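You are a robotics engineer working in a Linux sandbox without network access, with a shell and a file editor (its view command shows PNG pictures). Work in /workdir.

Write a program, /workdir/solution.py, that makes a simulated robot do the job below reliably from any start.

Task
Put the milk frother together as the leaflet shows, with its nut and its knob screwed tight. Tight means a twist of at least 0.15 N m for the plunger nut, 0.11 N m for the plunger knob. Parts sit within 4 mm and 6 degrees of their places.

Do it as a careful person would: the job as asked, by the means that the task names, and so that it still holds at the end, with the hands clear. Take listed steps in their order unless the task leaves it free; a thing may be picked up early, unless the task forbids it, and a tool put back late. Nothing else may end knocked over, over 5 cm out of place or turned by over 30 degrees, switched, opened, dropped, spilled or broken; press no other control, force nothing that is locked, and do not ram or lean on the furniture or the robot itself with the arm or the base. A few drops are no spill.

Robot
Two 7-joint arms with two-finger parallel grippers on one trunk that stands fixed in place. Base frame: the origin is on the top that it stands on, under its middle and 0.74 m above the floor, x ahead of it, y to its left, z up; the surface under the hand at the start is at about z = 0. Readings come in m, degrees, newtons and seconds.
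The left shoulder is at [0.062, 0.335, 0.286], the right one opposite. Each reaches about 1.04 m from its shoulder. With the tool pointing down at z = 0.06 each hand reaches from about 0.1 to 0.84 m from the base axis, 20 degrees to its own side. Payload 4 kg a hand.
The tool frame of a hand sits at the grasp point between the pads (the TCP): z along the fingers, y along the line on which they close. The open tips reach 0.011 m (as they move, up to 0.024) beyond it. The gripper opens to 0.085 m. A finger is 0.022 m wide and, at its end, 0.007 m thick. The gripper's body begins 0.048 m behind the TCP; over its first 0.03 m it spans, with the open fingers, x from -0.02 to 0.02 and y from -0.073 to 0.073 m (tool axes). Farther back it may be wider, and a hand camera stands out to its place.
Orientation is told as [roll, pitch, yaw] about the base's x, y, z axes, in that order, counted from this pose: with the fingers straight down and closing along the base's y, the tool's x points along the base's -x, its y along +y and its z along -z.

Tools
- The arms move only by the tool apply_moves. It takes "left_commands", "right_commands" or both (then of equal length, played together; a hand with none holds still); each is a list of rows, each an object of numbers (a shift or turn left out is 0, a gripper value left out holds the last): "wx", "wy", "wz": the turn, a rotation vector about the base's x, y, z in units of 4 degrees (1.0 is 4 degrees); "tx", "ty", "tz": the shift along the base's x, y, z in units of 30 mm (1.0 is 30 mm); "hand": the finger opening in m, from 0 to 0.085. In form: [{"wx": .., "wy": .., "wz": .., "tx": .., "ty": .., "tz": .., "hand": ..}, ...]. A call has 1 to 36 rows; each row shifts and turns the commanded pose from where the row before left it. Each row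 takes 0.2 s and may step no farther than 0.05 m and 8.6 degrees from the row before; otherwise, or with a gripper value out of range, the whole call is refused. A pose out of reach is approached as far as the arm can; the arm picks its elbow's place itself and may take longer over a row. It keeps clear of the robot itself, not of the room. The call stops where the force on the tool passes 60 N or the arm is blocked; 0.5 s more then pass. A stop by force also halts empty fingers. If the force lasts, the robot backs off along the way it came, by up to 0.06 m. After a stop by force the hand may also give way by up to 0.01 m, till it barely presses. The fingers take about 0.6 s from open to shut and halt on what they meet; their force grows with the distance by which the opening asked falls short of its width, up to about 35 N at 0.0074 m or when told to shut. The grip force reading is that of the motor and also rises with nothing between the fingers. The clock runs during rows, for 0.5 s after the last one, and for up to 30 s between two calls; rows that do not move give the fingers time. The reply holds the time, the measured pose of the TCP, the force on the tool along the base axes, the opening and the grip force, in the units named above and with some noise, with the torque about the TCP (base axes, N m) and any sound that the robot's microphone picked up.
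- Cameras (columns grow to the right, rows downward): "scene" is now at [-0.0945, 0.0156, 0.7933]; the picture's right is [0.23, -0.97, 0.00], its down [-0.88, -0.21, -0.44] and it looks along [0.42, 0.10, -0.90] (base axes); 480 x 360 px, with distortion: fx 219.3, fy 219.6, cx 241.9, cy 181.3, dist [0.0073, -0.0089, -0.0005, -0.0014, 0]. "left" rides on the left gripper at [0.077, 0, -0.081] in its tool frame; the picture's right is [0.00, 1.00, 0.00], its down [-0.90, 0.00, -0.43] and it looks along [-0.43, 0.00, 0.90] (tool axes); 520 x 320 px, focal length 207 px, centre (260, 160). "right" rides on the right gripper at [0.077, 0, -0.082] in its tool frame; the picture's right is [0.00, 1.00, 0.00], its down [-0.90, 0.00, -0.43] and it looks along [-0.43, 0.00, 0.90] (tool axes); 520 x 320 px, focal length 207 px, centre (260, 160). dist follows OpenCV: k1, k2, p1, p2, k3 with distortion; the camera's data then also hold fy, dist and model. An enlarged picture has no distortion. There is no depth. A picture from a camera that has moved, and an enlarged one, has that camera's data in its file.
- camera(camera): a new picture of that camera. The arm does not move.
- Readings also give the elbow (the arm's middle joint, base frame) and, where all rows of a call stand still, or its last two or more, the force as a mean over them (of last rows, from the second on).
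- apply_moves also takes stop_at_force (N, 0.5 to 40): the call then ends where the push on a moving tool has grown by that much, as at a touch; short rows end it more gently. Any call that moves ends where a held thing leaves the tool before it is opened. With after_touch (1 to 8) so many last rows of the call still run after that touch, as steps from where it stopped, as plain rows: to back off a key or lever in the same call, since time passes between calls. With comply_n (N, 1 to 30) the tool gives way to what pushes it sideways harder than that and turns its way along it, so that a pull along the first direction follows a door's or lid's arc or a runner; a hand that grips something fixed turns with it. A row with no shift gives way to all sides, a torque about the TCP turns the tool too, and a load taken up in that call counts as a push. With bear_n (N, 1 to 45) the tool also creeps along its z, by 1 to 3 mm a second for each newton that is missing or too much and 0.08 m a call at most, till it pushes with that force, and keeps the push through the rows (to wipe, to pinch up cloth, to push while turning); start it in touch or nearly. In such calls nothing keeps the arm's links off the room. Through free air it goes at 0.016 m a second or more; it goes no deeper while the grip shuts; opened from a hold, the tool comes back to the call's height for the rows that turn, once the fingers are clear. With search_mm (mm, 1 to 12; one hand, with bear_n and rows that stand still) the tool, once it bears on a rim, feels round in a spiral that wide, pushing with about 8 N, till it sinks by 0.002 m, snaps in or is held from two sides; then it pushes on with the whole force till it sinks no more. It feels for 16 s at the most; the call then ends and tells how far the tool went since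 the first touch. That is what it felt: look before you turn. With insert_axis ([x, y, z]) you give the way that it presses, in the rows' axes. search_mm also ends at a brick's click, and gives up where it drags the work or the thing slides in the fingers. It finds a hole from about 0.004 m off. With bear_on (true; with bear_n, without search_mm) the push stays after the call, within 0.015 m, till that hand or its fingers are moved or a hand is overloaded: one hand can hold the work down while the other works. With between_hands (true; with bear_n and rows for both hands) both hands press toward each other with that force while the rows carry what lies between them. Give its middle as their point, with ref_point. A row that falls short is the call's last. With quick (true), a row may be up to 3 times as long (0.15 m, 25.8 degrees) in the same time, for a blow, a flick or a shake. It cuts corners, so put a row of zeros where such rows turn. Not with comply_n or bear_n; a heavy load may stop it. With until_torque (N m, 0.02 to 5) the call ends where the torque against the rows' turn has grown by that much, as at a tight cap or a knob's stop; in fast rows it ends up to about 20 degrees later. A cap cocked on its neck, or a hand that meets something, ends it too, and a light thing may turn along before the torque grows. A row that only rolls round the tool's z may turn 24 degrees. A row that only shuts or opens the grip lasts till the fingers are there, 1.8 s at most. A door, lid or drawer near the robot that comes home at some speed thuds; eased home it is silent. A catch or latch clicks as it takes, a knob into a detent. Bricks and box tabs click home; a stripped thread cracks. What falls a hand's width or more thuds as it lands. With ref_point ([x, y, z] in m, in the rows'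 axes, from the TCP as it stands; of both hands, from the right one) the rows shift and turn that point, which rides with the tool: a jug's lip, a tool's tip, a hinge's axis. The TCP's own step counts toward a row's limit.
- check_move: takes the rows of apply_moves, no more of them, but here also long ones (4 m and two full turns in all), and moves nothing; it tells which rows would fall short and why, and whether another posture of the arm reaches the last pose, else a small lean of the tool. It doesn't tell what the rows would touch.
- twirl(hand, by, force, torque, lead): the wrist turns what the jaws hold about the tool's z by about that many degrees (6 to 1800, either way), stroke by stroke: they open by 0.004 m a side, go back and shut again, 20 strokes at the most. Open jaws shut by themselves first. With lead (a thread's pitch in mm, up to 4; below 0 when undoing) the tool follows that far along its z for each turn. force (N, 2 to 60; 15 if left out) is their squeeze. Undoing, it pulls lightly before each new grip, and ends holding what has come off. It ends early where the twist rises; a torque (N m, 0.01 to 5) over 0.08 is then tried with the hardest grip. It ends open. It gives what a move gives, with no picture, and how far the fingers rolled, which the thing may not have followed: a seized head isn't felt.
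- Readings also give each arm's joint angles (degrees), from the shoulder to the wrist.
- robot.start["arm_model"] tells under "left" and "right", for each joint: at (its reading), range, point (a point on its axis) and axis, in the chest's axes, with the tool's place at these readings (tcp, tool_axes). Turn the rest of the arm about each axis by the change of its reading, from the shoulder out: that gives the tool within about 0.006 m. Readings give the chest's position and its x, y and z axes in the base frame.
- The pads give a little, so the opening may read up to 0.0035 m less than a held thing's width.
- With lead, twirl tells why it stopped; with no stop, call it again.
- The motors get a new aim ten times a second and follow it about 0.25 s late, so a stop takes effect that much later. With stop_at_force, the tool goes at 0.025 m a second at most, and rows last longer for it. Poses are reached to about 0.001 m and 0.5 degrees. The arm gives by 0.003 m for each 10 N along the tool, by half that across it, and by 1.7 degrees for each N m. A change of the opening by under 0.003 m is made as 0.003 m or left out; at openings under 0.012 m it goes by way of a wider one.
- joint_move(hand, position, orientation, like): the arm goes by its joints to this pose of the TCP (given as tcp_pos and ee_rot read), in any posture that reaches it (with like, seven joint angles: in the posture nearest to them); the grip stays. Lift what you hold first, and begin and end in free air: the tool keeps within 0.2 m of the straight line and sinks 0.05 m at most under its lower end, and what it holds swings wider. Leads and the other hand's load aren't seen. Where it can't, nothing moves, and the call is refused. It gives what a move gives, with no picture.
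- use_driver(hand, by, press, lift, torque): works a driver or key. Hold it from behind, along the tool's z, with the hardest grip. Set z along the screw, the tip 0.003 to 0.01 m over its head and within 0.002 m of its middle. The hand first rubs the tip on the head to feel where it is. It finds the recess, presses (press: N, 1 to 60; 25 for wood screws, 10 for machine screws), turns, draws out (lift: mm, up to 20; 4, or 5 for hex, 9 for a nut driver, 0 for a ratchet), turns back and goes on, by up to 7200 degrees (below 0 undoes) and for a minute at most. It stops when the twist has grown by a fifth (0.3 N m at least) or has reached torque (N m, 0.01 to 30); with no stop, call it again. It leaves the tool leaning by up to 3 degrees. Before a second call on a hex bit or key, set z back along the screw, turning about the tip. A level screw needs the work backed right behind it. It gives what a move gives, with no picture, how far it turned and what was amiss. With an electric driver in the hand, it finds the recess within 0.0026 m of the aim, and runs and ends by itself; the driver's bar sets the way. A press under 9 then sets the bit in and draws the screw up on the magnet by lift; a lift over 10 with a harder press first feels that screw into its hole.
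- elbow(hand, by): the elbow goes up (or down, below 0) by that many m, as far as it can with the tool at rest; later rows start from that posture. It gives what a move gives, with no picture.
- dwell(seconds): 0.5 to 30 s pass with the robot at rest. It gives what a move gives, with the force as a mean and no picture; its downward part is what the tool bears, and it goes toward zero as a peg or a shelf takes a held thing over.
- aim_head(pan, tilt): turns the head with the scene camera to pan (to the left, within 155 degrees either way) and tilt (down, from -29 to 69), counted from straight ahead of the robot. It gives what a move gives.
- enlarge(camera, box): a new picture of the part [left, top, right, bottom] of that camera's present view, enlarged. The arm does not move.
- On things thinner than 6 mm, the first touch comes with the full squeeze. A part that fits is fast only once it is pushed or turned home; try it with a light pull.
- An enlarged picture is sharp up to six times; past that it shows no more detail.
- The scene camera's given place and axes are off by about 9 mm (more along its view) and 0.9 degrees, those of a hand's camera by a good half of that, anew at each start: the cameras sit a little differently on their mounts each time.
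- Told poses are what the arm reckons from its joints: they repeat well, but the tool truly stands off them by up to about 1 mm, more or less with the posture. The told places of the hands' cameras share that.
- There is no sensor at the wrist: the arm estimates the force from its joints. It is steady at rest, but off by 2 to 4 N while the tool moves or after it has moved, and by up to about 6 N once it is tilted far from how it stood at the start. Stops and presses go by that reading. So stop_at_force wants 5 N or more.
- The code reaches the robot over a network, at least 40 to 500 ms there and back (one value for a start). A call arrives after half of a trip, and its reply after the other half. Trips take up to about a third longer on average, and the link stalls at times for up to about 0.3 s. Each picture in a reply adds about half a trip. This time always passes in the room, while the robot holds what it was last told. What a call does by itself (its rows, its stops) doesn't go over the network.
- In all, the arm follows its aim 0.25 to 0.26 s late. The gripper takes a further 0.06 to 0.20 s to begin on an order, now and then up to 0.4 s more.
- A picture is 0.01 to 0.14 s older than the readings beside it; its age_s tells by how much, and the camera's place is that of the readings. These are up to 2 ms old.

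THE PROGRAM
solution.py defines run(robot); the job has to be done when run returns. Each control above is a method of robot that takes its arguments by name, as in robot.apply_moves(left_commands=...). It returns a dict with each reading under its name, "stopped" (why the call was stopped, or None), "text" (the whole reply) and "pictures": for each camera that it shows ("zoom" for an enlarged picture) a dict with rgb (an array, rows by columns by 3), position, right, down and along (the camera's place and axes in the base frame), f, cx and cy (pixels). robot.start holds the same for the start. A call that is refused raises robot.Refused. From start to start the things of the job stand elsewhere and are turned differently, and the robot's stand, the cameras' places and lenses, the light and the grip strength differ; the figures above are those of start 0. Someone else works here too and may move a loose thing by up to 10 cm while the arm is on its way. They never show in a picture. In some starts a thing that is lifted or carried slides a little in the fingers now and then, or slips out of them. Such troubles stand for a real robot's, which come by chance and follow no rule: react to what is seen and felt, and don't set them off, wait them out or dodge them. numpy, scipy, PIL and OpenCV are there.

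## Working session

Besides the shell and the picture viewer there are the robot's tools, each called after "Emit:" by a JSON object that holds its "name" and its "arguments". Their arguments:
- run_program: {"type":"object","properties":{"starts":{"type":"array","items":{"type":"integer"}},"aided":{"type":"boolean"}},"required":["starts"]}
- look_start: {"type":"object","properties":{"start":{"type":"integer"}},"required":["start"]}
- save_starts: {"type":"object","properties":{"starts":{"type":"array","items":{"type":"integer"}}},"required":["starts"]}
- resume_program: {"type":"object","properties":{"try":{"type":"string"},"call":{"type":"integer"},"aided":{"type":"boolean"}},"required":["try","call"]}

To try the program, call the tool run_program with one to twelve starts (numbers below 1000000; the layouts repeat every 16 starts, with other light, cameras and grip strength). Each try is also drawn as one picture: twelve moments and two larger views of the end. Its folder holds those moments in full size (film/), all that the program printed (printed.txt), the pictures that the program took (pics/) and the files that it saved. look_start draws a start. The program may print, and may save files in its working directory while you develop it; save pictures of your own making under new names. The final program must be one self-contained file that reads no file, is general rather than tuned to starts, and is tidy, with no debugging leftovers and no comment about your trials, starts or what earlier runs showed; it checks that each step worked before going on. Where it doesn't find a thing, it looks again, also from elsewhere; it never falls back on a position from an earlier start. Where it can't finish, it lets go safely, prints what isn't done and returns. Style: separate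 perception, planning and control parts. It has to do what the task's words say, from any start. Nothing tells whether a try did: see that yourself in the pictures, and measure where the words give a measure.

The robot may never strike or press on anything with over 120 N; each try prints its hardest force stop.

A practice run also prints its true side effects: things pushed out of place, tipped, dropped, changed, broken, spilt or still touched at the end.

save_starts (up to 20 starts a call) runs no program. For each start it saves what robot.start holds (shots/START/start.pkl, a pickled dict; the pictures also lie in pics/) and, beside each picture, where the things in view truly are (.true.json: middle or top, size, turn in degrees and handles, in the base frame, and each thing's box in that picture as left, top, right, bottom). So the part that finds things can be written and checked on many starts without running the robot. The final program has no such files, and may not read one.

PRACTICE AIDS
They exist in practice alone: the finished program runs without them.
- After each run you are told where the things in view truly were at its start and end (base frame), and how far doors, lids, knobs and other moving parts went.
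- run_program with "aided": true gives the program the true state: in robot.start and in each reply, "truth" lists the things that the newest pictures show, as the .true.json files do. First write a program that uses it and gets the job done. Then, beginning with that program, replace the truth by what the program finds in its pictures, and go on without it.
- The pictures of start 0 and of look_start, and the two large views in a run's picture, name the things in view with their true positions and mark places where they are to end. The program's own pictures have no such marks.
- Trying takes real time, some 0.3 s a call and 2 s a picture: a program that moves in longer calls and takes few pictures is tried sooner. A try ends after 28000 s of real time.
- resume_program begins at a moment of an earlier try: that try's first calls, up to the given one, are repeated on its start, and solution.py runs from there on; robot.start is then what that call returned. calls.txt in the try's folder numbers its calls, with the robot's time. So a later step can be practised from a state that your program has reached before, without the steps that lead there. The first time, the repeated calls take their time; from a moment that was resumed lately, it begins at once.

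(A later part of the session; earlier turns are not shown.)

```bash
cd /workdir; ls runs/021_start16 runs/021_start16/pics | head -80; cat runs/021_start16/printed.txt; cat dev/lib0.py | head -140; cat dev/ortho.py
```

```text
runs/021_start16:
calls.txt
film
film.png
pics
printed.txt
rec.pkl
solution.py

runs/021_start16/pics:
000_left.json
000_left.png
000_right.json
000_right.png
000_scene.json
000_scene.png
004_zoom.json
004_zoom.png
005_zoom.json
005_zoom.png
006_zoom.json
006_zoom.png
008_zoom.json
008_zoom.png
012_zoom.json
012_zoom.png
014_zoom.json
014_zoom.png
016_zoom.json
016_zoom.png
019_zoom.json
019_zoom.png
021_zoom.json
021_zoom.png
026_zoom.json
026_zoom.png
028_zoom.json
028_zoom.png
030_zoom.json
030_zoom.png
033_zoom.json
033_zoom.png
035_zoom.json
035_zoom.png
039_zoom.json
039_zoom.png
041_zoom.json
041_zoom.png
042_zoom.json
042_zoom.png
046_zoom.json
046_zoom.png
048_zoom.json
048_zoom.png
052_zoom.json
052_zoom.png
054_zoom.json
054_zoom.png
058_zoom.json
058_zoom.png
060_zoom.json
060_zoom.png
064_zoom.json
064_zoom.png
067_zoom.json
067_zoom.png
071_zoom.json
071_zoom.png
073_zoom.json
073_zoom.png
077_zoom.json
077_zoom.png
079_zoom.json
079_zoom.png
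grip 28.9 28.0
parked 4.3 [0.4381 0.494  0.4396] [0.3698 0.0704 0.4399]
cal left 28.1 [  22.    4.   -6.  110.    0.   66. -152.] [  23.3    3.3   -4.1  110.4    0.5   66.1 -152.6]
cal right 48.9 [ 54.  53. -33.  35.  26.  96. 128.] [ 53.3  52.4 -33.2  36.1  26.   95.5 127.8]
plunger left cost 2.3 lean 0 56.9 [   4.1    6.7   -2.5  112.7    0.5   60.9 -111.9]
coarse sieve left cost 0.9 lean 0 62.5 [   2.4   28.3    0.4  106.6   -0.1   45.1 -121.9]
spacer left cost 0.6 lean 0 68.3 [   9.3   34.6    0.    97.     0.1   48.4 -129.3]
fine sieve left cost 1.5 lean 0 74.5 [ -14.1   21.     1.9  120.4   -1.4   38.8 -148. ]
nut right cost 2.2 lean 0 81.6 [ 54.3  48.7   0.9  67.1  -0.9  64.2 126.6]
lid right cost 2.8 lean 0 89.5 [ 71.9  23.7   0.8 112.3  -0.4  44.3  79.4]
knob right cost 7.3 lean 0 100.5 [ 85.9  26.6  -1.5 113.4   0.9  40.3 -43.3]
import numpy as np, cv2, pickle, math
from scipy.spatial.transform import Rotation as Rot
R0=np.diag([-1.,1,-1])
np.set_printoptions(precision=4,suppress=True,linewidth=160)
def unit(v): v=np.asarray(v,float); return v/np.linalg.norm(v)
def rv(axis,deg): return Rot.from_rotvec(unit(axis)*np.radians(deg)).as_matrix()
def down(yaw): return rv([0,0,1],yaw)@R0
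def frame(z,xhint):
    z=unit(z); x=unit(np.asarray(xhint,float)-z*np.dot(z,xhint)); return np.c_[x,np.cross(z,x),z]
def rpy(R): return Rot.from_matrix(R@R0).as_euler('xyz',degrees=True)
class Bot:
    def __init__(s,robot):
        s.r=robot; s.last=dict(robot.start); s.truth={}; s.note(robot.start); s.n=0; s.cmd={h:s.pose(h) for h in('left','right')}
    def note(s,r):
        s.last.update(r)
        t=r.get('truth')
        if t:
            for x in (t['things'] if isinstance(t,dict) and 'things' in t else t): s.truth[x['name']]=x
        return r
    def pose(s,h):
        return np.array(s.last[h+'_tcp_pos']),Rot.from_euler('xyz',s.last[h+'_ee_rot'],degrees=True).as_matrix()@R0
    def rows(s,h,p=None,R=None,step=0.04,turn=8,grip=None,n=None):
        p0,Ra=s.cmd[h]
        d=np.zeros(3) if p is None else np.asarray(p,float)-p0
        w=np.zeros(3) if R is None else np.degrees(Rot.from_matrix(R@Ra.T).as_rotvec())
        n=n or max(1,int(np.ceil(max(np.linalg.norm(d)/step,np.linalg.norm(w)/turn))))
        row=dict(zip(('tx','ty','tz','wx','wy','wz'),map(float,np.r_[d/n/.03,w/n/4])))
        if grip is not None: row['hand']=grip
        return [dict(row) for _ in range(n)]
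    def play(s,h,rows,**k):
        for i in range(0,len(rows),36):
            r=s.note(s.r.apply_moves(**{h+'_commands':rows[i:i+36]},**k))
            p,R=s.cmd[h]
            for w in rows[i:i+36]:
                p=p+.03*np.array([w.get(a,0) for a in('tx','ty','tz')]); R=Rot.from_rotvec(np.radians(4)*np.array([w.get(a,0) for a in('wx','wy','wz')])).as_matrix()@R
            s.cmd[h]=p,R
            if r['stopped'] or 'bear_n' in k or 'ref_point' in k or 'comply_n' in k: s.cmd[h]=s.pose(h)
            if r['stopped']: print('STOPPED',r['stopped']); break
        return r
    def move(s,h,p=None,R=None,step=0.04,turn=8,grip=None,n=None,**k):
        return s.play(h,s.rows(h,p,R,step,turn,grip,n),**k)
    def by(s,h,d,**k): return s.move(h,s.cmd[h][0]+np.asarray(d,float),**k)
    def grip(s,h,w): return s.play(h,[{'hand':w}])
    def jm(s,h,p,R,like=None):
        k={} if like is None else {'like':[float(a) for a in like]}
        r=s.note(s.r.joint_move(hand=h,position=[float(a) for a in p],orientation=[float(a) for a in rpy(R)],**k)); s.cmd[h]=np.array(p,float),R; return r
    def show(s,h,tag=''):
        L=s.last; print(tag,'t',L['time'],h,L[h+'_tcp_pos'],'err',np.round((s.pose(h)[0]-s.cmd[h][0])*1e3,1),L[h+'_ee_rot'],'F',L[h+'_wrist_force'],'T',L[h+'_torque'],'o',L[h+'_opening'],'g',L[h+'_grip_force'],'q',L[h+'_joint angles'])
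    def pic(s,c): return s.note(s.r.camera(camera=c))['pictures'][c]
    def cam(s,c):
        if c=='scene':
            p=s.r.start['pictures']['scene']; return p['position'],np.c_[p['right'],p['down'],p['along']],p['f'],p['cx'],p['cy'],480,360
        p,R=s.pose(c)
        return p+R@np.array([.077,0,-.0815]),R@np.array([[0,1,0],[-.9013,0,-.4332],[-.4332,0,.9013]]).T,206.8,260,160,520,320
    def zoom(s,c,P,k=6):
        o,R,f,cx,cy,W,H=s.cam(c); q=R.T@(np.asarray(P)-o); u=cx+f*q[0]/q[2]; v=cy+f*q[1]/q[2]
        w,h=W/k/2,H/k/2; u=np.clip(u,w,W-w); v=np.clip(v,h,H-h)
        return s.note(s.r.enlarge(camera=c,box=[float(u-w),float(v-h),float(u+w),float(v+h)]))['pictures']['zoom']
class Kin:
    def __init__(s,start,h):
        m=start['arm_model'][h]; c=np.array(start['chest position'])
        s.at=np.array(m['at']); s.rng=np.array(m['range']); s.pt=np.array(m['point'])+c
        s.ax=np.array(m['axis']); s.ax/=np.linalg.norm(s.ax,axis=1)[:,None]
        s.tcp=np.array(m['tcp'])+c; s.R=np.array(m['tool_axes']).T; s.h=h
    def fk(s,q):
        q=np.atleast_2d(q); N=len(q); R=np.tile(np.eye(3),(N,1,1)); t=np.zeros((N,3)); P=[];A=[]
        for j in range(7):
            P.append(R@s.pt[j]+t); A.append(R@s.ax[j])
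            Rj=Rot.from_rotvec(np.radians(q[:,j]-s.at[j])[:,None]*s.ax[j]).as_matrix()
            t=t+np.einsum('nij,nj->ni',R,s.pt[j]-Rj@s.pt[j]); R=R@Rj
        return R@s.tcp+t,R@s.R,np.stack(P,1),np.stack(A,1)
    def ik(s,p,R,q,w=np.array([1,1,0,1,1,1,1.]),it=40):
        q=np.array(np.atleast_2d(q),float)
        for _ in range(it):
            pp,RR,P,A=s.fk(q)
            e=np.c_[p-pp,.3*Rot.from_matrix(R@RR.transpose(0,2,1)).as_rotvec()]
            J=np.concatenate([np.cross(A,pp[:,None]-P),.3*A],2).transpose(0,2,1)*w
            d=w*np.einsum('nij,ni->nj',J,np.linalg.solve(J@J.transpose(0,2,1)+1e-4*np.eye(6),e[...,None])[...,0])
            d*=np.minimum(1,.4/(np.abs(d).max(1)+1e-9))[:,None]
            q+=np.degrees(d)
            if np.abs(e).max()<1e-4: break
        q=(q+180)%360-180
        ok=(np.linalg.norm(e,axis=1)<1e-3)&(q>=s.rng[:,0]).all(1)&(q<=s.rng[:,1]).all(1)
        return q,ok
    def solve(s,p,R,q3=0):
        w=np.asarray(p)-.31*R[:,2]-s.pt[1]; az=np.degrees(np.arctan2(w[1],w[0]))*s.ax[0][2]
        seeds=[[az,20,q3,100,q5,q6,q7] for q5,q6 in((0,60),(0,-60),(70,60),(-70,60)) for q7 in(-120,0,120)]
        q,ok=s.ik(np.asarray(p),R,seeds); q=q[ok]
        q=q[np.abs((q[:,0]-az+180)%360-180)<80]
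        return q[np.argsort(np.abs(q[:,4]))]
def goto(b,h,p,R,q3=0):
    q=Kin(b.r.start if 'arm_model' in b.r.start else MODEL,h).solve(p,R,q3)
    if not len(q): raise RuntimeError('no ik %s %s'%(h,p))
    return b.jm(h,p,R,q[0])
def yaw_for(b,h,p,q7=0):
    k=Kin(b.r.start if 'arm_model' in b.r.start else MODEL,h); w=np.asarray(p)-k.pt[1]
    return np.degrees(np.arctan2(w[1],w[0]))+180+q7*k.ax[0][2]
MODEL={'arm_model': {'left': {'at': [-14.9, 9.78, -38.94, 90.07, 6.19, 82.32, 155.53], 'range': [[-175.0, 175.0], [-126.0, 126.0], [-175.0, 175.0], [2.0, 145.0], [-175.0, 175.0], [-117.0, 117.0], [-175.0, 175.0]], 'point': [[0.06, 0.33, -0.1283], [0.0586, 0.3352, 0.0], [0.0915, 0.3505, 0.2074], [0.1235, 0.3539, 0.4154], [0.309, 0.2626, 0.3883], [0.4045, 0.219, 0.3742], [0.4045, 0.2188, 0.2067]], 'axis': [[0.0, 0.0, -1.0], [-0.2571, 0.9664, 0.0], [0.1641, 0.0437, 0.9855], [0.3985, 0.9109, -0.1067], [0.9022, -0.4103, -0.1332], [0.414, 0.9103, 0.0002], [0.0005, 0.0, -1.0]], 'slides': [False, False, False, False, False, False, False], 'tcp': [0.4046, 0.2188, 0.0647], 'tool_axes': [[-1.0, -0.0002, -0.0005], [-0.0002, 1.0, 0.0], [0.0005, 0.0, -1.0]]}, 'right': {'at': [-3.53, 19.11, -41.16, 83.6, 12.56, 81.98, 142.16], 'range': [[-175.0, 175.0], [-126.0, 126.0], [-175.0, 175.0], [2.0, 145.0], [-175.0, 175.0], [-117.0, 117.0], [-175.0, 175.0]], 'point': [[0.06, -0.33, -0.1283], [0.0597, -0.3354, 0.0], [0.128, -0.346, 0.1988], [0.1931, -0.3452, 0.399], [0.3525, -0.2136, 0.3712], [0.4353, -0.1492, 0.3565], [0.4351, -0.149, 0.189]], 'axis': [[0.0, 0.0, 1.0], [0.0616, 0.9981, 0.0], [-0.3268, 0.0202, -0.9449], [-0.5744, 0.7897, 0.2155], [-0.7823, -0.6071, 0.1396], [-0.613, 0.7901, 0.0002], [0.0003, -0.0001, 1.0]], 'slides': [False, False, False, False, False, False, False], 'tcp': [0.4351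, -0.149, 0.047], 'tool_axes': [[-1.0, 0.0006, 0.0003], [0.0006, 1.0, 0.0001], [-0.0003, 0.0001, -1.0]]}}, 'chest position': [0.0002, -0.0, 0.2858]}

def extra(r):
    import re
    return ' | '.join(l for l in r['text'].split('\n') if not re.match(r'(time|left_|right_|chest|head|(left|right) joints allow)',l))
def tr(b,*names):
    for n in names:
        t=b.truth.get(n); print('    truth',n,t and {k:v for k,v in t.items() if k not in('name','size','box')})
def jugxy(t):
    a=np.radians(t['yaw']+90); return np.r_[np.array(t['centre'][:2])-.019*np.array([np.cos(a),np.sin(a)]),0]
def side(az,tilt,up=-1):
    a,t=np.radians([az,tilt]); return frame([np.cos(a)*np.cos(t),np.sin(a)*np.cos(t),-np.sin(t)],[0,0,up])
def spin(b,h,deg,dz=0,per=8.5,**k):
    n=int(np.ceil(abs(deg)/per)); z=b.cmd[h][1][:,2]*(deg/n/4)
    return b.play(h,[{'wx':z[0],'wy':z[1],'wz':z[2],'tz':dz/n/.03}]*n,**k)
class Dry:
    """kinematic stand-in for dry runs"""
    def __init__(s,q,truth):
        s.k={h:Kin(MODEL,h) for h in q}; s.q={h:np.array(q[h],float) for h in q}; s.truth=truth; s.start=dict(s.rep(),**MODEL)
    def rep(s):
        d={'stopped':None,'text':'','time':0,'truth':s.truth,'pictures':{'zoom':0,'left':0,'right':0,'scene':0}}
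        for h in s.q:
            p,R,_,_=s.k[h].fk(s.q[h]); d.update({h+'_tcp_pos':p[0].round(4),h+'_ee_rot':rpy(R[0]).round(2),h+'_joint angles':s.q[h].round(0),h+'_wrist_force':[0,0,0],h+'_torque':[0,0,0],h+'_opening':0,h+'_grip_force':0})
        return d
    def apply_moves(s,**k):
        for h in s.q:
            if h+'_commands' in k:
                p,R,_,_=s.k[h].fk(s.q[h]); p=p[0];R=R[0]
                for w in k[h+'_commands']:
                    p=p+.03*np.array([w.get(a,0) for a in('tx','ty','tz')]); R=Rot.from_rotvec(np.radians(4)*np.array([w.get(a,0) for a in('wx','wy','wz')])).as_matrix()@R
                    q,ok=s.k[h].ik(p,R,s.q[h],w=np.ones(7))
                    if not ok[0] or np.abs(q[0]-s.q[h]).max()>14: print('!!! LIMIT/FAST',h,q[0].round(),np.abs(q[0]-s.q[h]).max().round())
                    s.q[h]=q[0]
        return s.rep()
    def joint_move(s,hand,position,orientation,like): s.q[hand]=np.array(like); return s.rep()
    def __getattr__(s,n): return lambda **k:s.rep()
import pickle,json,numpy as np,cv2
def ortho(p,org,U,V,ur,vr,res=0.004,z=0):
    u=np.arange(*ur,res); v=np.arange(*vr,res)
    uu,vv=np.meshgrid(u[::-1],v[::-1])
    P=org+uu[...,None]*U+vv[...,None]*V; P[...,2]=z
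    q=(P-p['position'])@np.c_[p['right'],p['down'],p['along']]
    x=q[...,0]/q[...,2]; y=q[...,1]/q[...,2]; r2=x*x+y*y
    k1,k2,p1,p2,k3=p['dist']; s=1+k1*r2+k2*r2*r2
    xd=x*s+2*p1*x*y+p2*(r2+2*x*x); yd=y*s+p1*(r2+2*y*y)+2*p2*x*y
    return cv2.remap(p['rgb'][:,:,::-1],(p['f']*xd+p['cx']).astype('f4'),(p['fy']*yd+p['cy']).astype('f4'),1)
ims=[]
for s in [1,7,6,11,0,10,4,14]:
    d=pickle.load(open(f'shots/{s}/start.pkl','rb'))
    T={t['name']:t for t in json.load(open(f'shots/{s}/pics/000_scene.true.json'))['things']}
    B=T['green board']; a=np.radians(B['yaw'])
    U=-np.array([np.cos(a),np.sin(a),0]); V=np.array([U[1],-U[0],0])
    im=ortho(d['pictures']['scene'],np.array(B['centre']),U,V,(-1.0,0.8),(-0.6,0.6))
    for u in np.arange(-1,.8,.1): cv2.line(im,(int((0.8-u)/.004),0),(int((0.8-u)/.004),300 if abs(u)<1e-6 else 8),(0,0,255))
    for v in np.arange(-.6,.6,.1): cv2.line(im,(0,int((0.6-v)/.004)),(450 if abs(v)<1e-6 else 8,int((0.6-v)/.004)),(0,0,255))
    cv2.putText(im,str(s),(15,35),0,0.8,(0,0,255),2); ims.append(im[:300,:450])
cv2.imwrite('dev/m.png',np.vstack([np.hstack(ims[:4]),np.hstack(ims[4:])]))
```

```bash
cd /workdir; python - <<'E'
import pickle,cv2,numpy as np
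for s in (16,17,25,29):
    rec=pickle.load(open(f'runs/021_start{s}/rec.pkl','rb'))
    print(s,[(r['tag'],r['cam'],r['picture']['rgb'].shape[:2],round(r['picture']['f'])) for r in rec])
r=rec[0]
print({k:(v if k!='rgb' else v.shape) for k,v in r['picture'].items()})
print(r['truth'])
E
```

```text
16 [('scene', 'scene', (358, 480), 243), ('tile', 'scene', (358, 480), 810), ('tile', 'scene', (358, 480), 723), ('tile', 'scene', (358, 480), 637), ('cal', 'left', (320, 520), 630), ('cal', 'left', (320, 520), 406), ('cal', 'left', (320, 520), 430), ('cal', 'left', (320, 520), 429), ('cal', 'left', (320, 520), 563), ('cal', 'right', (320, 520), 630), ('cal', 'right', (320, 520), 409), ('cal', 'right', (320, 520), 432), ('cal', 'right', (320, 520), 431), ('cal', 'right', (320, 520), 563), ('wide plunger', 'left', (320, 520), 283), ('tip', 'left', (320, 520), 1240), ('wheel', 'left', (320, 520), 915), ('wide coarse sieve', 'left', (320, 520), 319), ('close coarse sieve', 'left', (320, 520), 607), ('wide spacer', 'left', (320, 520), 327), ('close spacer', 'left', (320, 520), 1112), ('wide fine sieve', 'left', (320, 520), 320), ('close fine sieve', 'left', (320, 520), 600), ('wide nut', 'right', (320, 520), 323), ('close nut', 'right', (320, 520), 975), ('wide lid', 'right', (320, 520), 312), ('close lid', 'right', (320, 520), 543), ('wide knob', 'right', (320, 520), 323), ('close knob', 'right', (320, 520), 896)]
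17 [('scene', 'scene', (358, 480), 202), ('tile', 'scene', (358, 480), 683), ('tile', 'scene', (358, 480), 678), ('tile', 'scene', (358, 480), 673), ('cal', 'left', (320, 520), 630), ('cal', 'left', (320, 520), 409), ('cal', 'left', (320, 520), 429), ('cal', 'left', (320, 520), 429), ('cal', 'left', (320, 520), 565), ('cal', 'right', (320, 520), 629), ('cal', 'right', (320, 520), 408), ('cal', 'right', (320, 520), 430), ('cal', 'right', (320, 520), 429), ('cal', 'right', (320, 520), 562), ('wide plunger', 'right', (320, 520), 283), ('tip', 'right', (320, 520), 1242), ('wheel', 'right', (320, 520), 916), ('wide coarse sieve', 'right', (320, 520), 320), ('close coarse sieve', 'right', (320, 520), 603), ('wide spacer', 'right', (320, 520), 329), ('close spacer', 'right', (320, 520), 1112), ('wide fine sieve', 'right', (320, 520), 318), ('close fine sieve', 'right', (320, 520), 604), ('wide nut', 'left', (320, 520), 318), ('close nut', 'left', (320, 520), 970), ('wide lid', 'left', (320, 520), 312), ('close lid', 'left', (320, 520), 542), ('wide knob', 'left', (320, 520), 322), ('close knob', 'left', (320, 520), 893)]
25 [('scene', 'scene', (358, 480), 203), ('tile', 'scene', (358, 480), 809), ('tile', 'scene', (358, 480), 715), ('tile', 'scene', (358, 480), 620), ('cal', 'left', (320, 520), 629), ('cal', 'left', (320, 520), 410), ('cal', 'left', (320, 520), 428), ('cal', 'left', (320, 520), 430), ('cal', 'left', (320, 520), 563), ('cal', 'right', (320, 520), 632), ('cal', 'right', (320, 520), 408), ('cal', 'right', (320, 520), 429), ('cal', 'right', (320, 520), 431), ('cal', 'right', (320, 520), 564), ('wide plunger', 'left', (320, 520), 283), ('tip', 'left', (320, 520), 1239), ('wheel', 'left', (320, 520), 913), ('wide coarse sieve', 'left', (320, 520), 328), ('close coarse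 sieve', 'left', (320, 520), 605), ('wide spacer', 'right', (320, 520), 329), ('close spacer', 'right', (320, 520), 1116), ('wide fine sieve', 'left', (320, 520), 324), ('close fine sieve', 'left', (320, 520), 603), ('wide nut', 'right', (320, 520), 323), ('close nut', 'right', (320, 520), 972), ('wide lid', 'right', (320, 520), 313), ('close lid', 'right', (320, 520), 543), ('wide knob', 'right', (320, 520), 314), ('close knob', 'right', (320, 520), 896)]
29 [('scene', 'scene', (358, 480), 191), ('tile', 'scene', (358, 480), 746), ('tile', 'scene', (358, 480), 708), ('tile', 'scene', (358, 480), 670), ('cal', 'left', (320, 520), 629), ('cal', 'left', (320, 520), 406), ('cal', 'left', (320, 520), 431), ('cal', 'left', (320, 520), 428), ('cal', 'left', (320, 520), 563), ('cal', 'right', (320, 520), 630), ('cal', 'right', (320, 520), 408), ('cal', 'right', (320, 520), 431), ('cal', 'right', (320, 520), 430), ('cal', 'right', (320, 520), 563), ('wide plunger', 'right', (320, 520), 283), ('tip', 'right', (320, 520), 1240), ('wheel', 'right', (320, 520), 914), ('wide coarse sieve', 'left', (320, 520), 320), ('close coarse sieve', 'left', (320, 520), 605)]
{'position': array([-0.0937,  0.0257,  0.7964]), 'right': array([ 0.3612, -0.9325,  0.    ]), 'down': array([-0.8191, -0.3173, -0.478 ]), 'along': array([ 0.4457,  0.1727, -0.8784]), 'f': 190.7, 'cx': 240.2, 'cy': 180.0, 'age_s': 0.031, 'rgb': (358, 480, 3)}
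{'frother jug': {'name': 'frother jug', 'centre': [0.287, 0.178, 0.063], 'size': [0.078, 0.116, 0.105], 'yaw': -90.0, 'tilt': 0, 'foot_top_z': [0.01, 0.115]}, 'plunger': {'name': 'plunger', 'centre': [0.32, 0.273, 0.085], 'size': [0.066, 0.066, 0.15], 'yaw': -90.0, 'tilt': 0, 'foot_top_z': [0.01, 0.16]}, 'coarse sieve': {'name': 'coarse sieve', 'centre': [0.35, 0.365, 0.016], 'size': [0.068, 0.068, 0.011], 'yaw': -59.0, 'tilt': 0, 'foot_top_z': [0.01, 0.021]}, 'fine sieve': {'name': 'fine sieve', 'centre': [0.22, 0.334, 0.016], 'size': [0.068, 0.068, 0.011], 'yaw': 180.0, 'tilt': 0, 'foot_top_z': [0.01, 0.021]}, 'frother lid': {'name': 'frother lid', 'centre': [0.296, 0.066, 0.024], 'size': [0.082, 0.082, 0.027], 'yaw': -73.0, 'tilt': 0, 'foot_top_z': [0.01, 0.037]}, 'plunger nut': {'name': 'plunger nut', 'centre': [0.222, -0.017, 0.017], 'size': [0.026, 0.026, 0.014], 'yaw': 88.0, 'tilt': 0, 'foot_top_z': [0.01, 0.024]}, 'plunger knob': {'name': 'plunger knob', 'centre': [0.433, 0.071, 0.014], 'size': [0.03, 0.03, 0.026], 'yaw': 48.0, 'tilt': 136, 'foot_top_z': [-0.008, 0.036]}, 'frother leaflet': {'name': 'frother leaflet', 'centre': [0.532, 0.197, 0.133], 'size': [0.42, 0.193, 0.265], 'yaw': -85.0, 'tilt': 0, 'foot_top_z': [0.0, 0.265]}, 'green board': {'name': 'green board', 'centre': [0.268, 0.178, 0.005], 'size': [0.46, 0.21, 0.01], 'yaw': -90.0, 'tilt': 0, 'foot_top_z': [0.0, 0.01]}}
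```

```bash
cd /workdir; cat > dev/recm.py <<'E'
"""python dev/recm.py OUT NCOLS SCALE TAGPREFIX rec.pkl..."""
import sys,pickle,cv2,numpy as np
out,n,sc,tag=sys.argv[1],int(sys.argv[2]),float(sys.argv[3]),sys.argv[4].split(',')
ims=[]
for f in sys.argv[5:]:
    for i,r in enumerate(pickle.load(open(f,'rb'))):
        if any(r['tag'].startswith(t) for t in tag):
            im=cv2.resize(np.ascontiguousarray(r['picture']['rgb'][:,:,::-1]),None,fx=sc,fy=sc,interpolation=cv2.INTER_AREA)
            cv2.putText(im,f.split('/')[-2].split('start')[-1]+' %d '%i+r['tag'],(3,14),0,.45,(0,255,255),1); ims.append(im)
h=max(i.shape[0] for i in ims); w=max(i.shape[1] for i in ims)
ims=[np.pad(i,((0,h-i.shape[0]),(0,w-i.shape[1]),(0,0))) for i in ims]
while len(ims)%n: ims.append(ims[0]*0)
cv2.imwrite(out,np.vstack([np.hstack(ims[i:i+n]) for i in range(0,len(ims),n)]))
E
python dev/recm.py dev/m.png 4 1 scene,tile runs/021_*/rec.pkl; python dev/recm.py dev/m2.png 5 .75 cal runs/021_start{16,17}/rec.pkl;  python dev/recm.py dev/m3.png 4 .9 close,tip,wheel runs/021_start{16,17,25}/rec.pkl
```

```text
(no output)
```

View /workdir/dev/m.png

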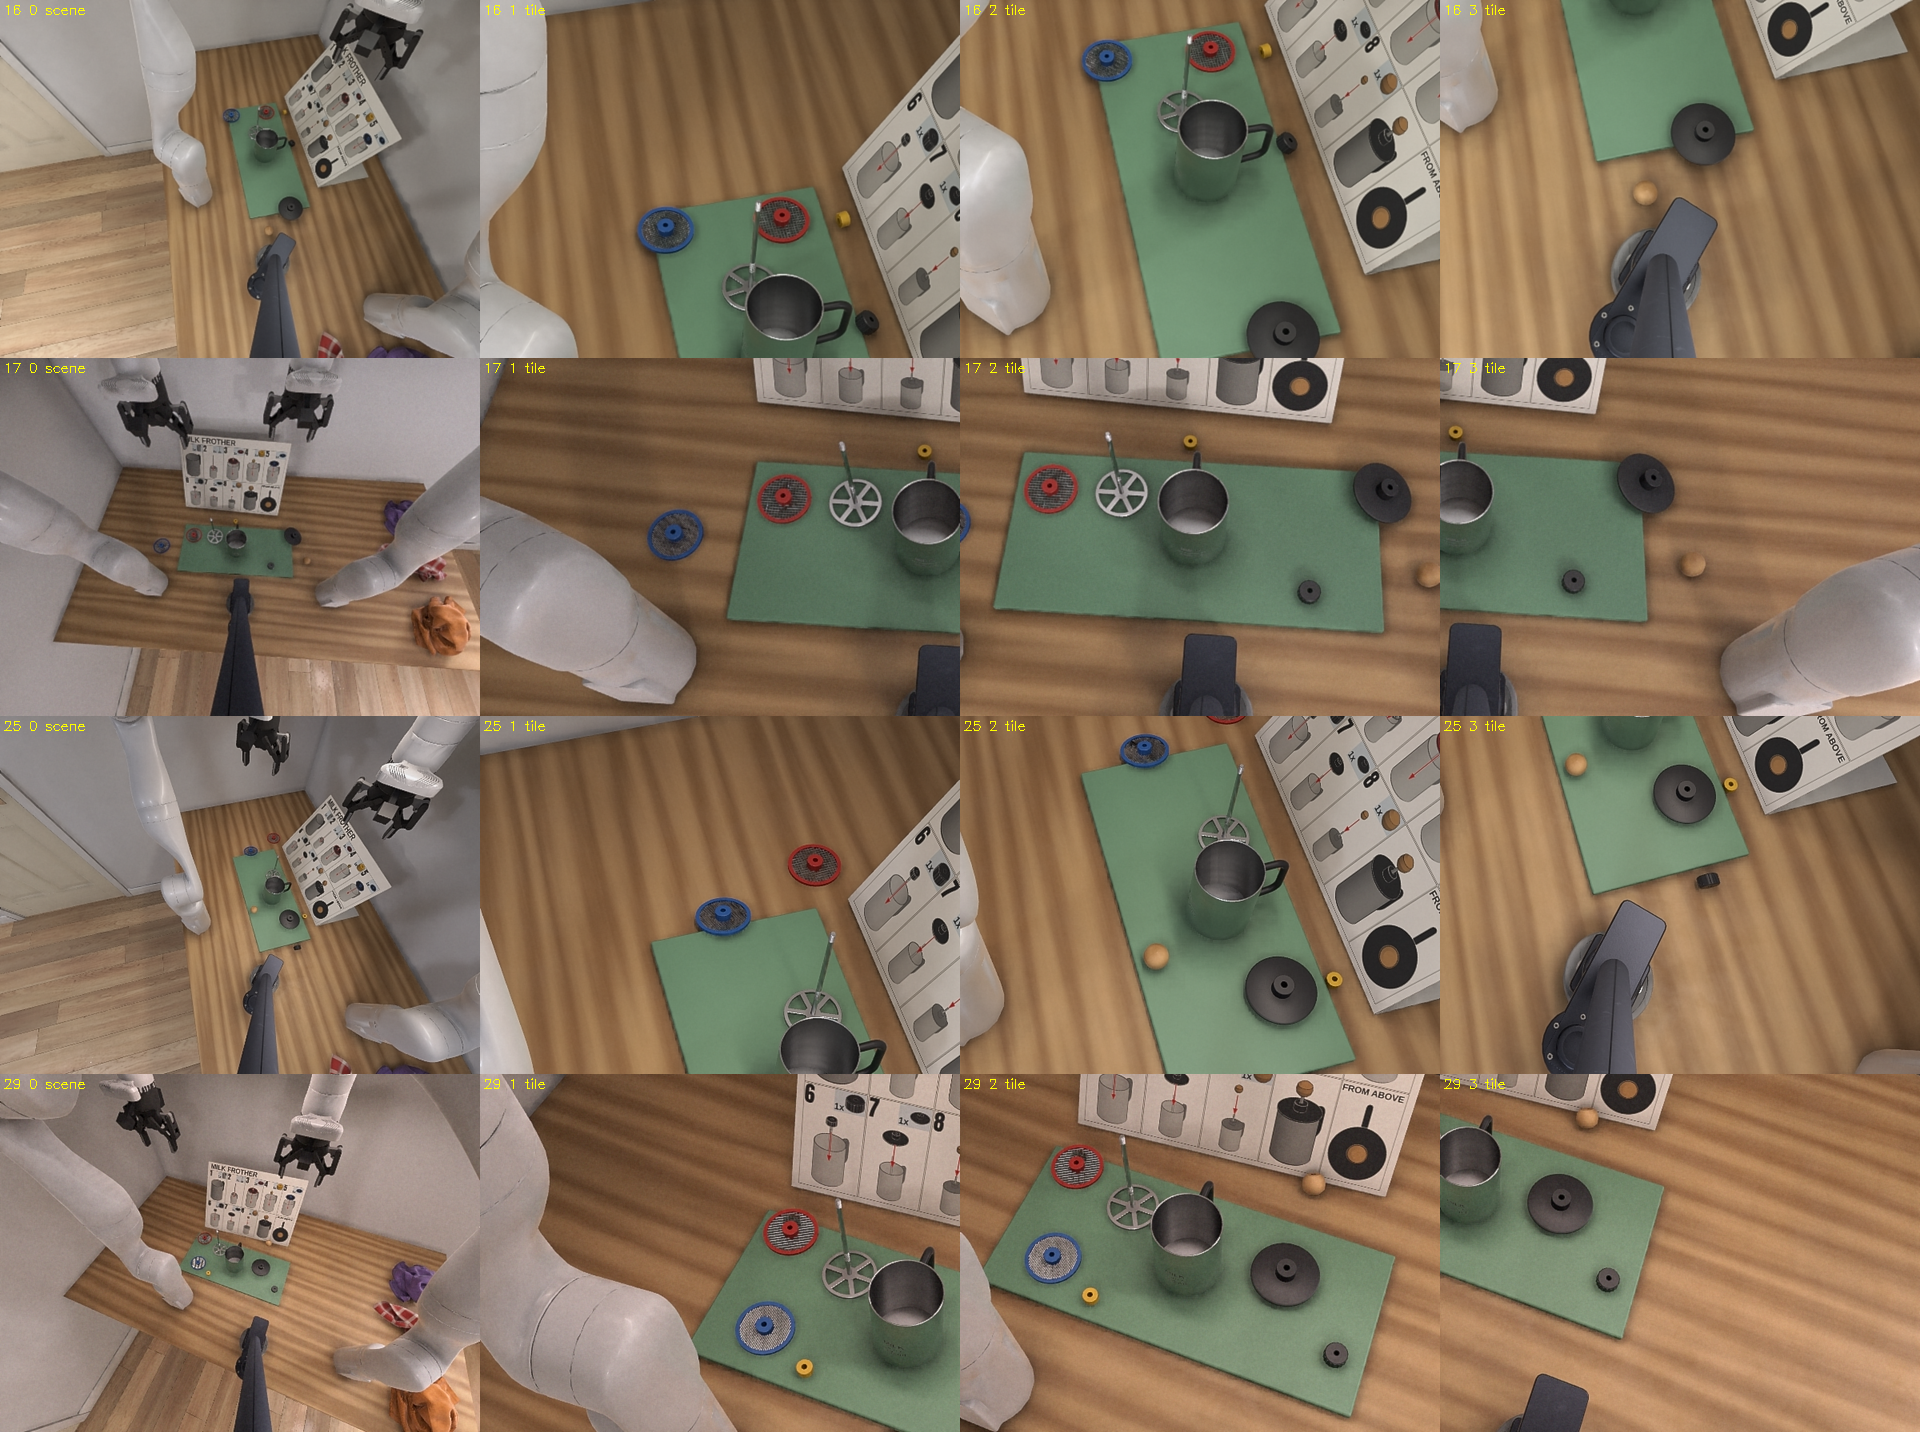

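View /workdir/dev/m2.png

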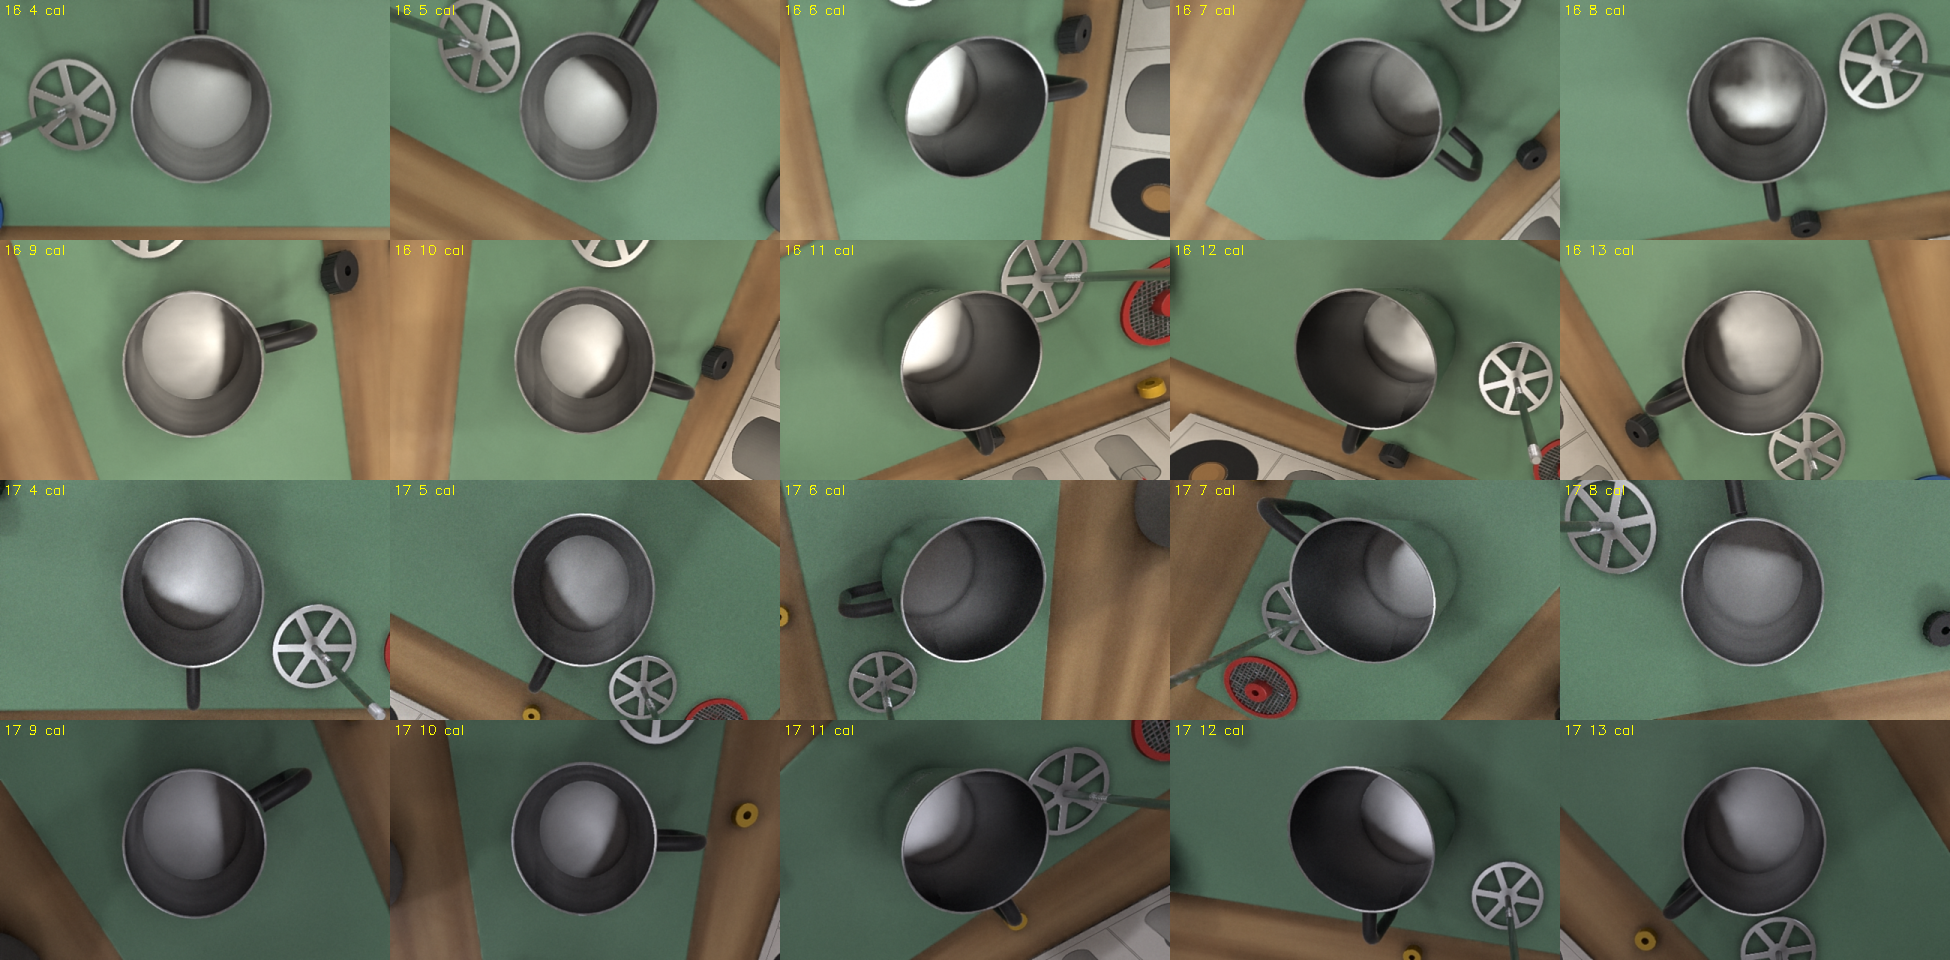

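View /workdir/dev/m3.png

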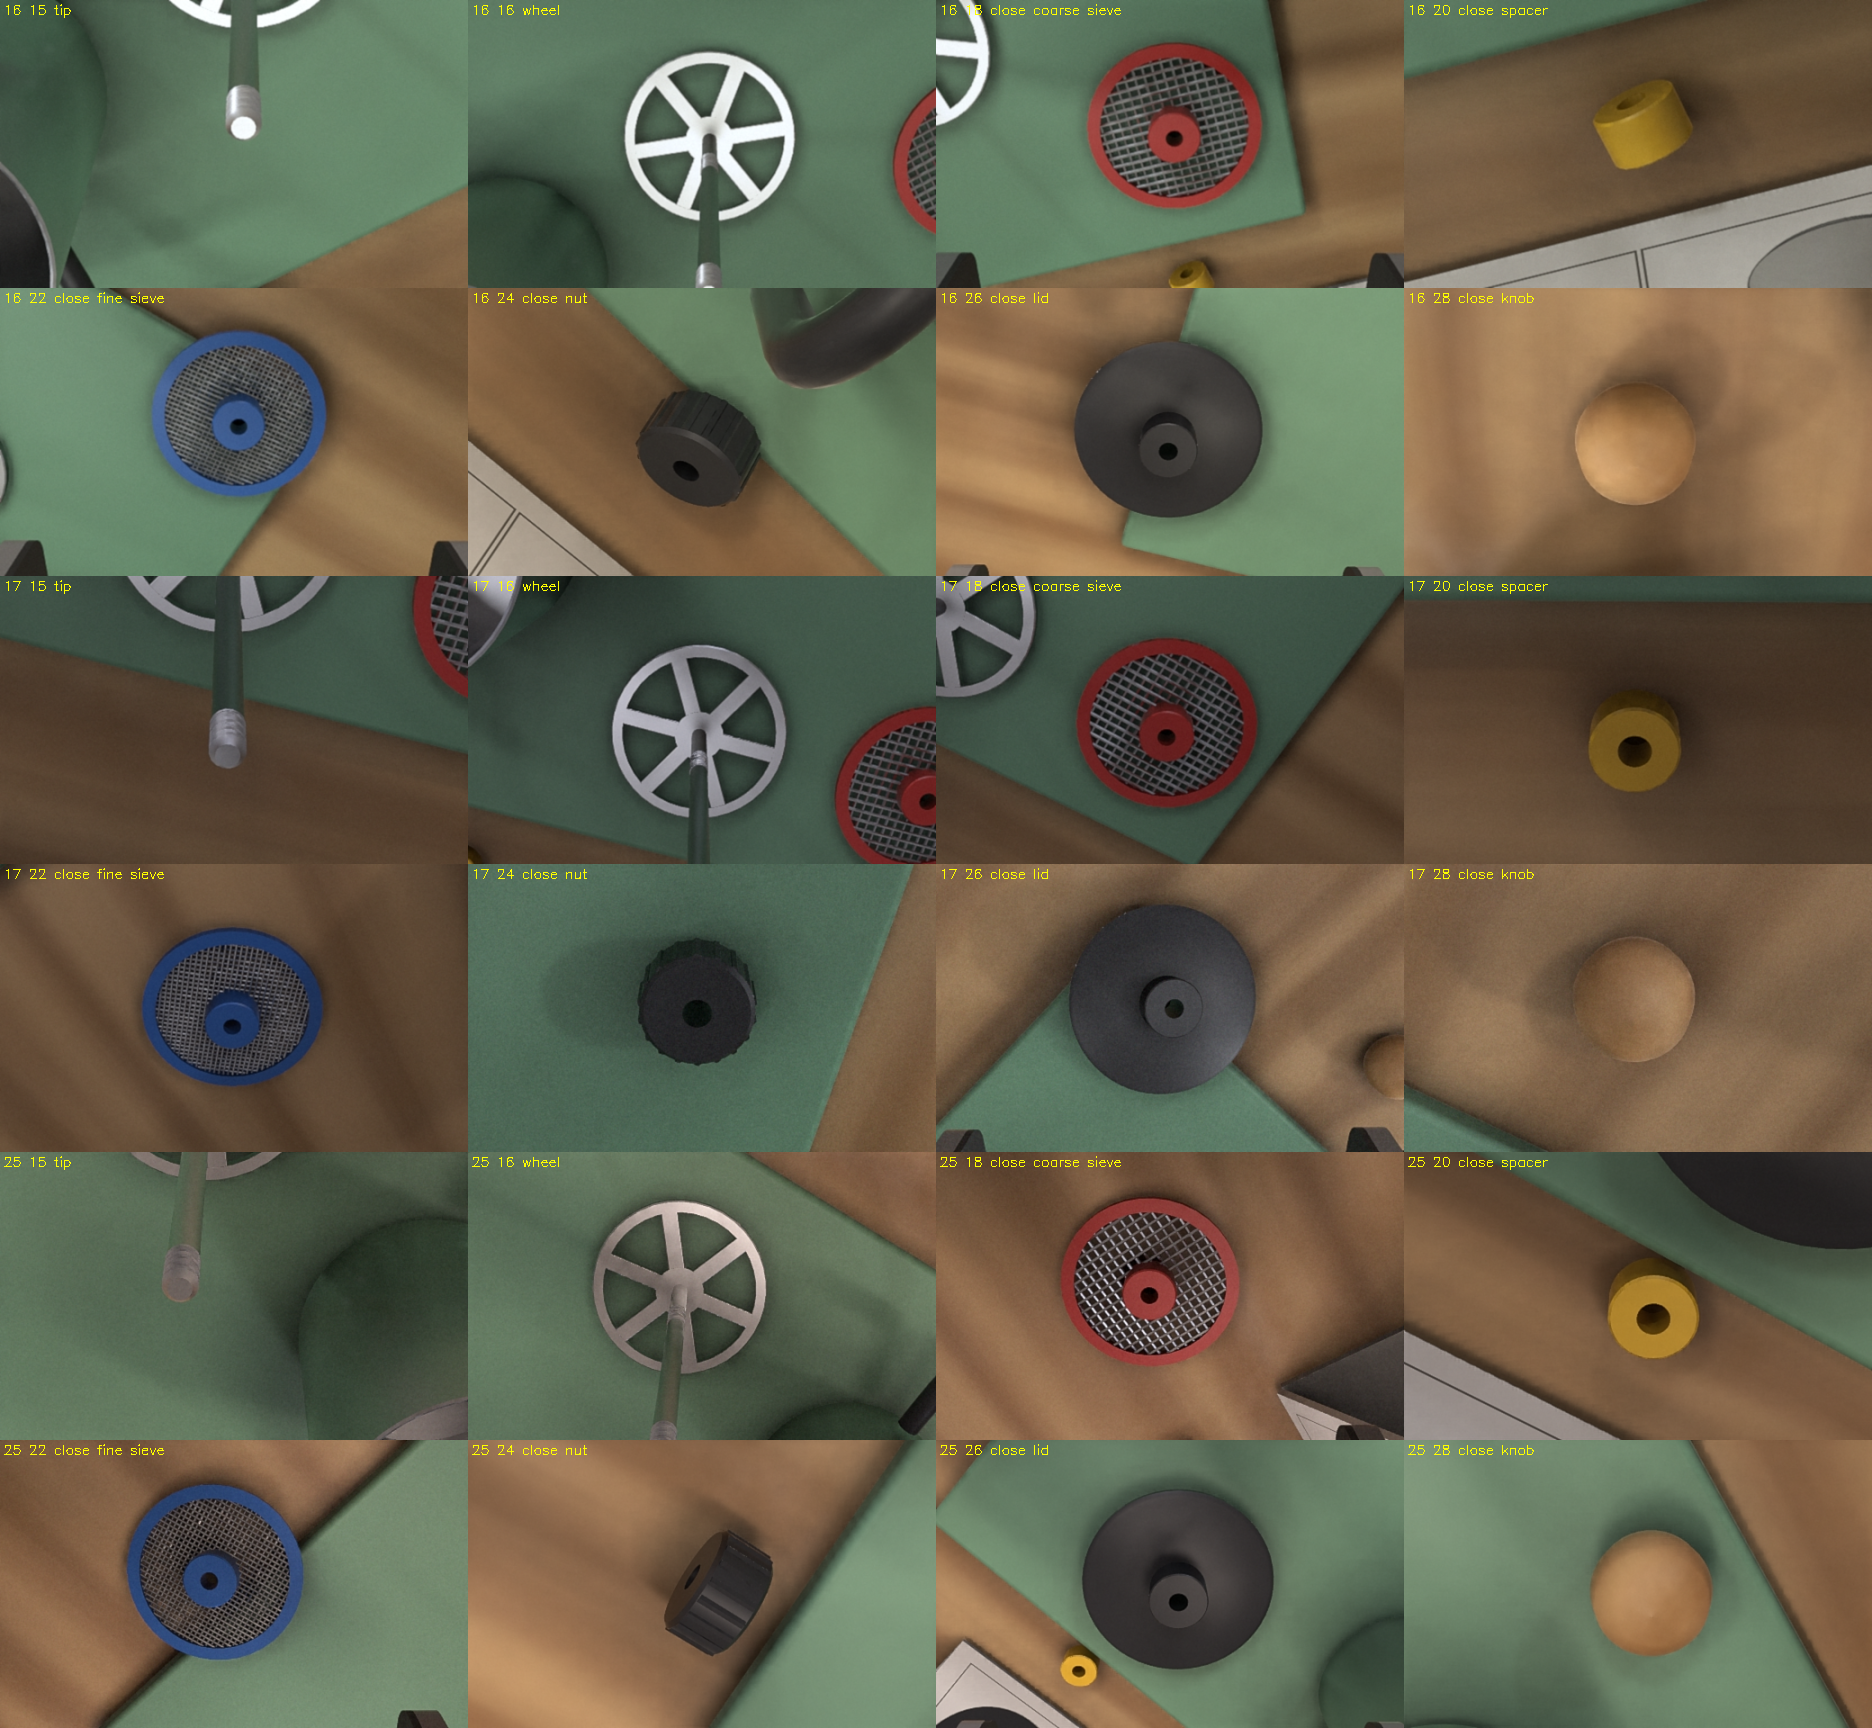

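```bash
cd /workdir; tail -8 runs/021_start29/calls.txt | cut -c1-400; cat runs/021_start29/printed.txt; cat dev/x.sh; cat dev/sheet.py
```

```text
35 53.1 s apply_moves
36 56.9 s joint_move
37 59.5 s joint_move
38 59.6 s enlarge
39 61.2 s apply_moves
40 61.3 s enlarge
41 62.9 s apply_moves
42 67.0 s joint_move
grip 15.8 16.3
parked 4.6 [0.3663 0.4481 0.4398] [0.3746 0.0304 0.4403]
cal left 25.7 [  28.    1.  -11.  112.    0.   66. -164.] [  27.3    1.4  -10.9  112.4   -0.1   66.2 -163.3]
cal right 47.3 [ 53.  45. -37.  53.  26.  89. 163.] [ 52.2  45.6 -39.1  52.7  26.9  88.7 162.9]
plunger right cost 2.3 lean 0 51.8 [ 66.   54.3  -1.7  32.4   1.2  93.1 127.7]
coarse sieve left cost 2.4 lean 0 61.2 [ -6.6  15.5   0.8 129.5  -0.5  35.2 -67.2]
TROUBLE joint_move was refused: it found no way there; nothing moved
#!/bin/bash
# build solution.py from lib0 + experiment on stdin
cd /workdir; cat dev/lib0.py - > solution.py
import pickle,sys,json,numpy as np,cv2
ims=[]
for s in range(16):
    d=pickle.load(open(f'shots/{s}/start.pkl','rb'))
    im=d['pictures']['scene']['rgb'][:,:,::-1].copy()
    cv2.putText(im,str(s),(5,25),0,0.8,(0,0,255),2)
    ims.append(im)
    T={}
    for c in ['scene','left','right']:
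        for t in json.load(open(f'shots/{s}/pics/000_{c}.true.json'))['things']: T[t['name']]=t
    print('start',s,d['head pan, tilt'],d['left_tcp_pos'],d['right_tcp_pos'])
    for n,t in T.items(): print('   %-16s'%n,t['centre'],t['size'],'yaw',t['yaw'],'tilt',t['tilt'],t['foot_top_z'], {k:v for k,v in t.items() if k not in('name','centre','size','yaw','tilt','foot_top_z','box')})
for k in range(2):
    cv2.imwrite(f'dev/sheet{k}.png',np.vstack([np.hstack(ims[8*k+i*4:8*k+i*4+4]) for i in range(2)]))
```

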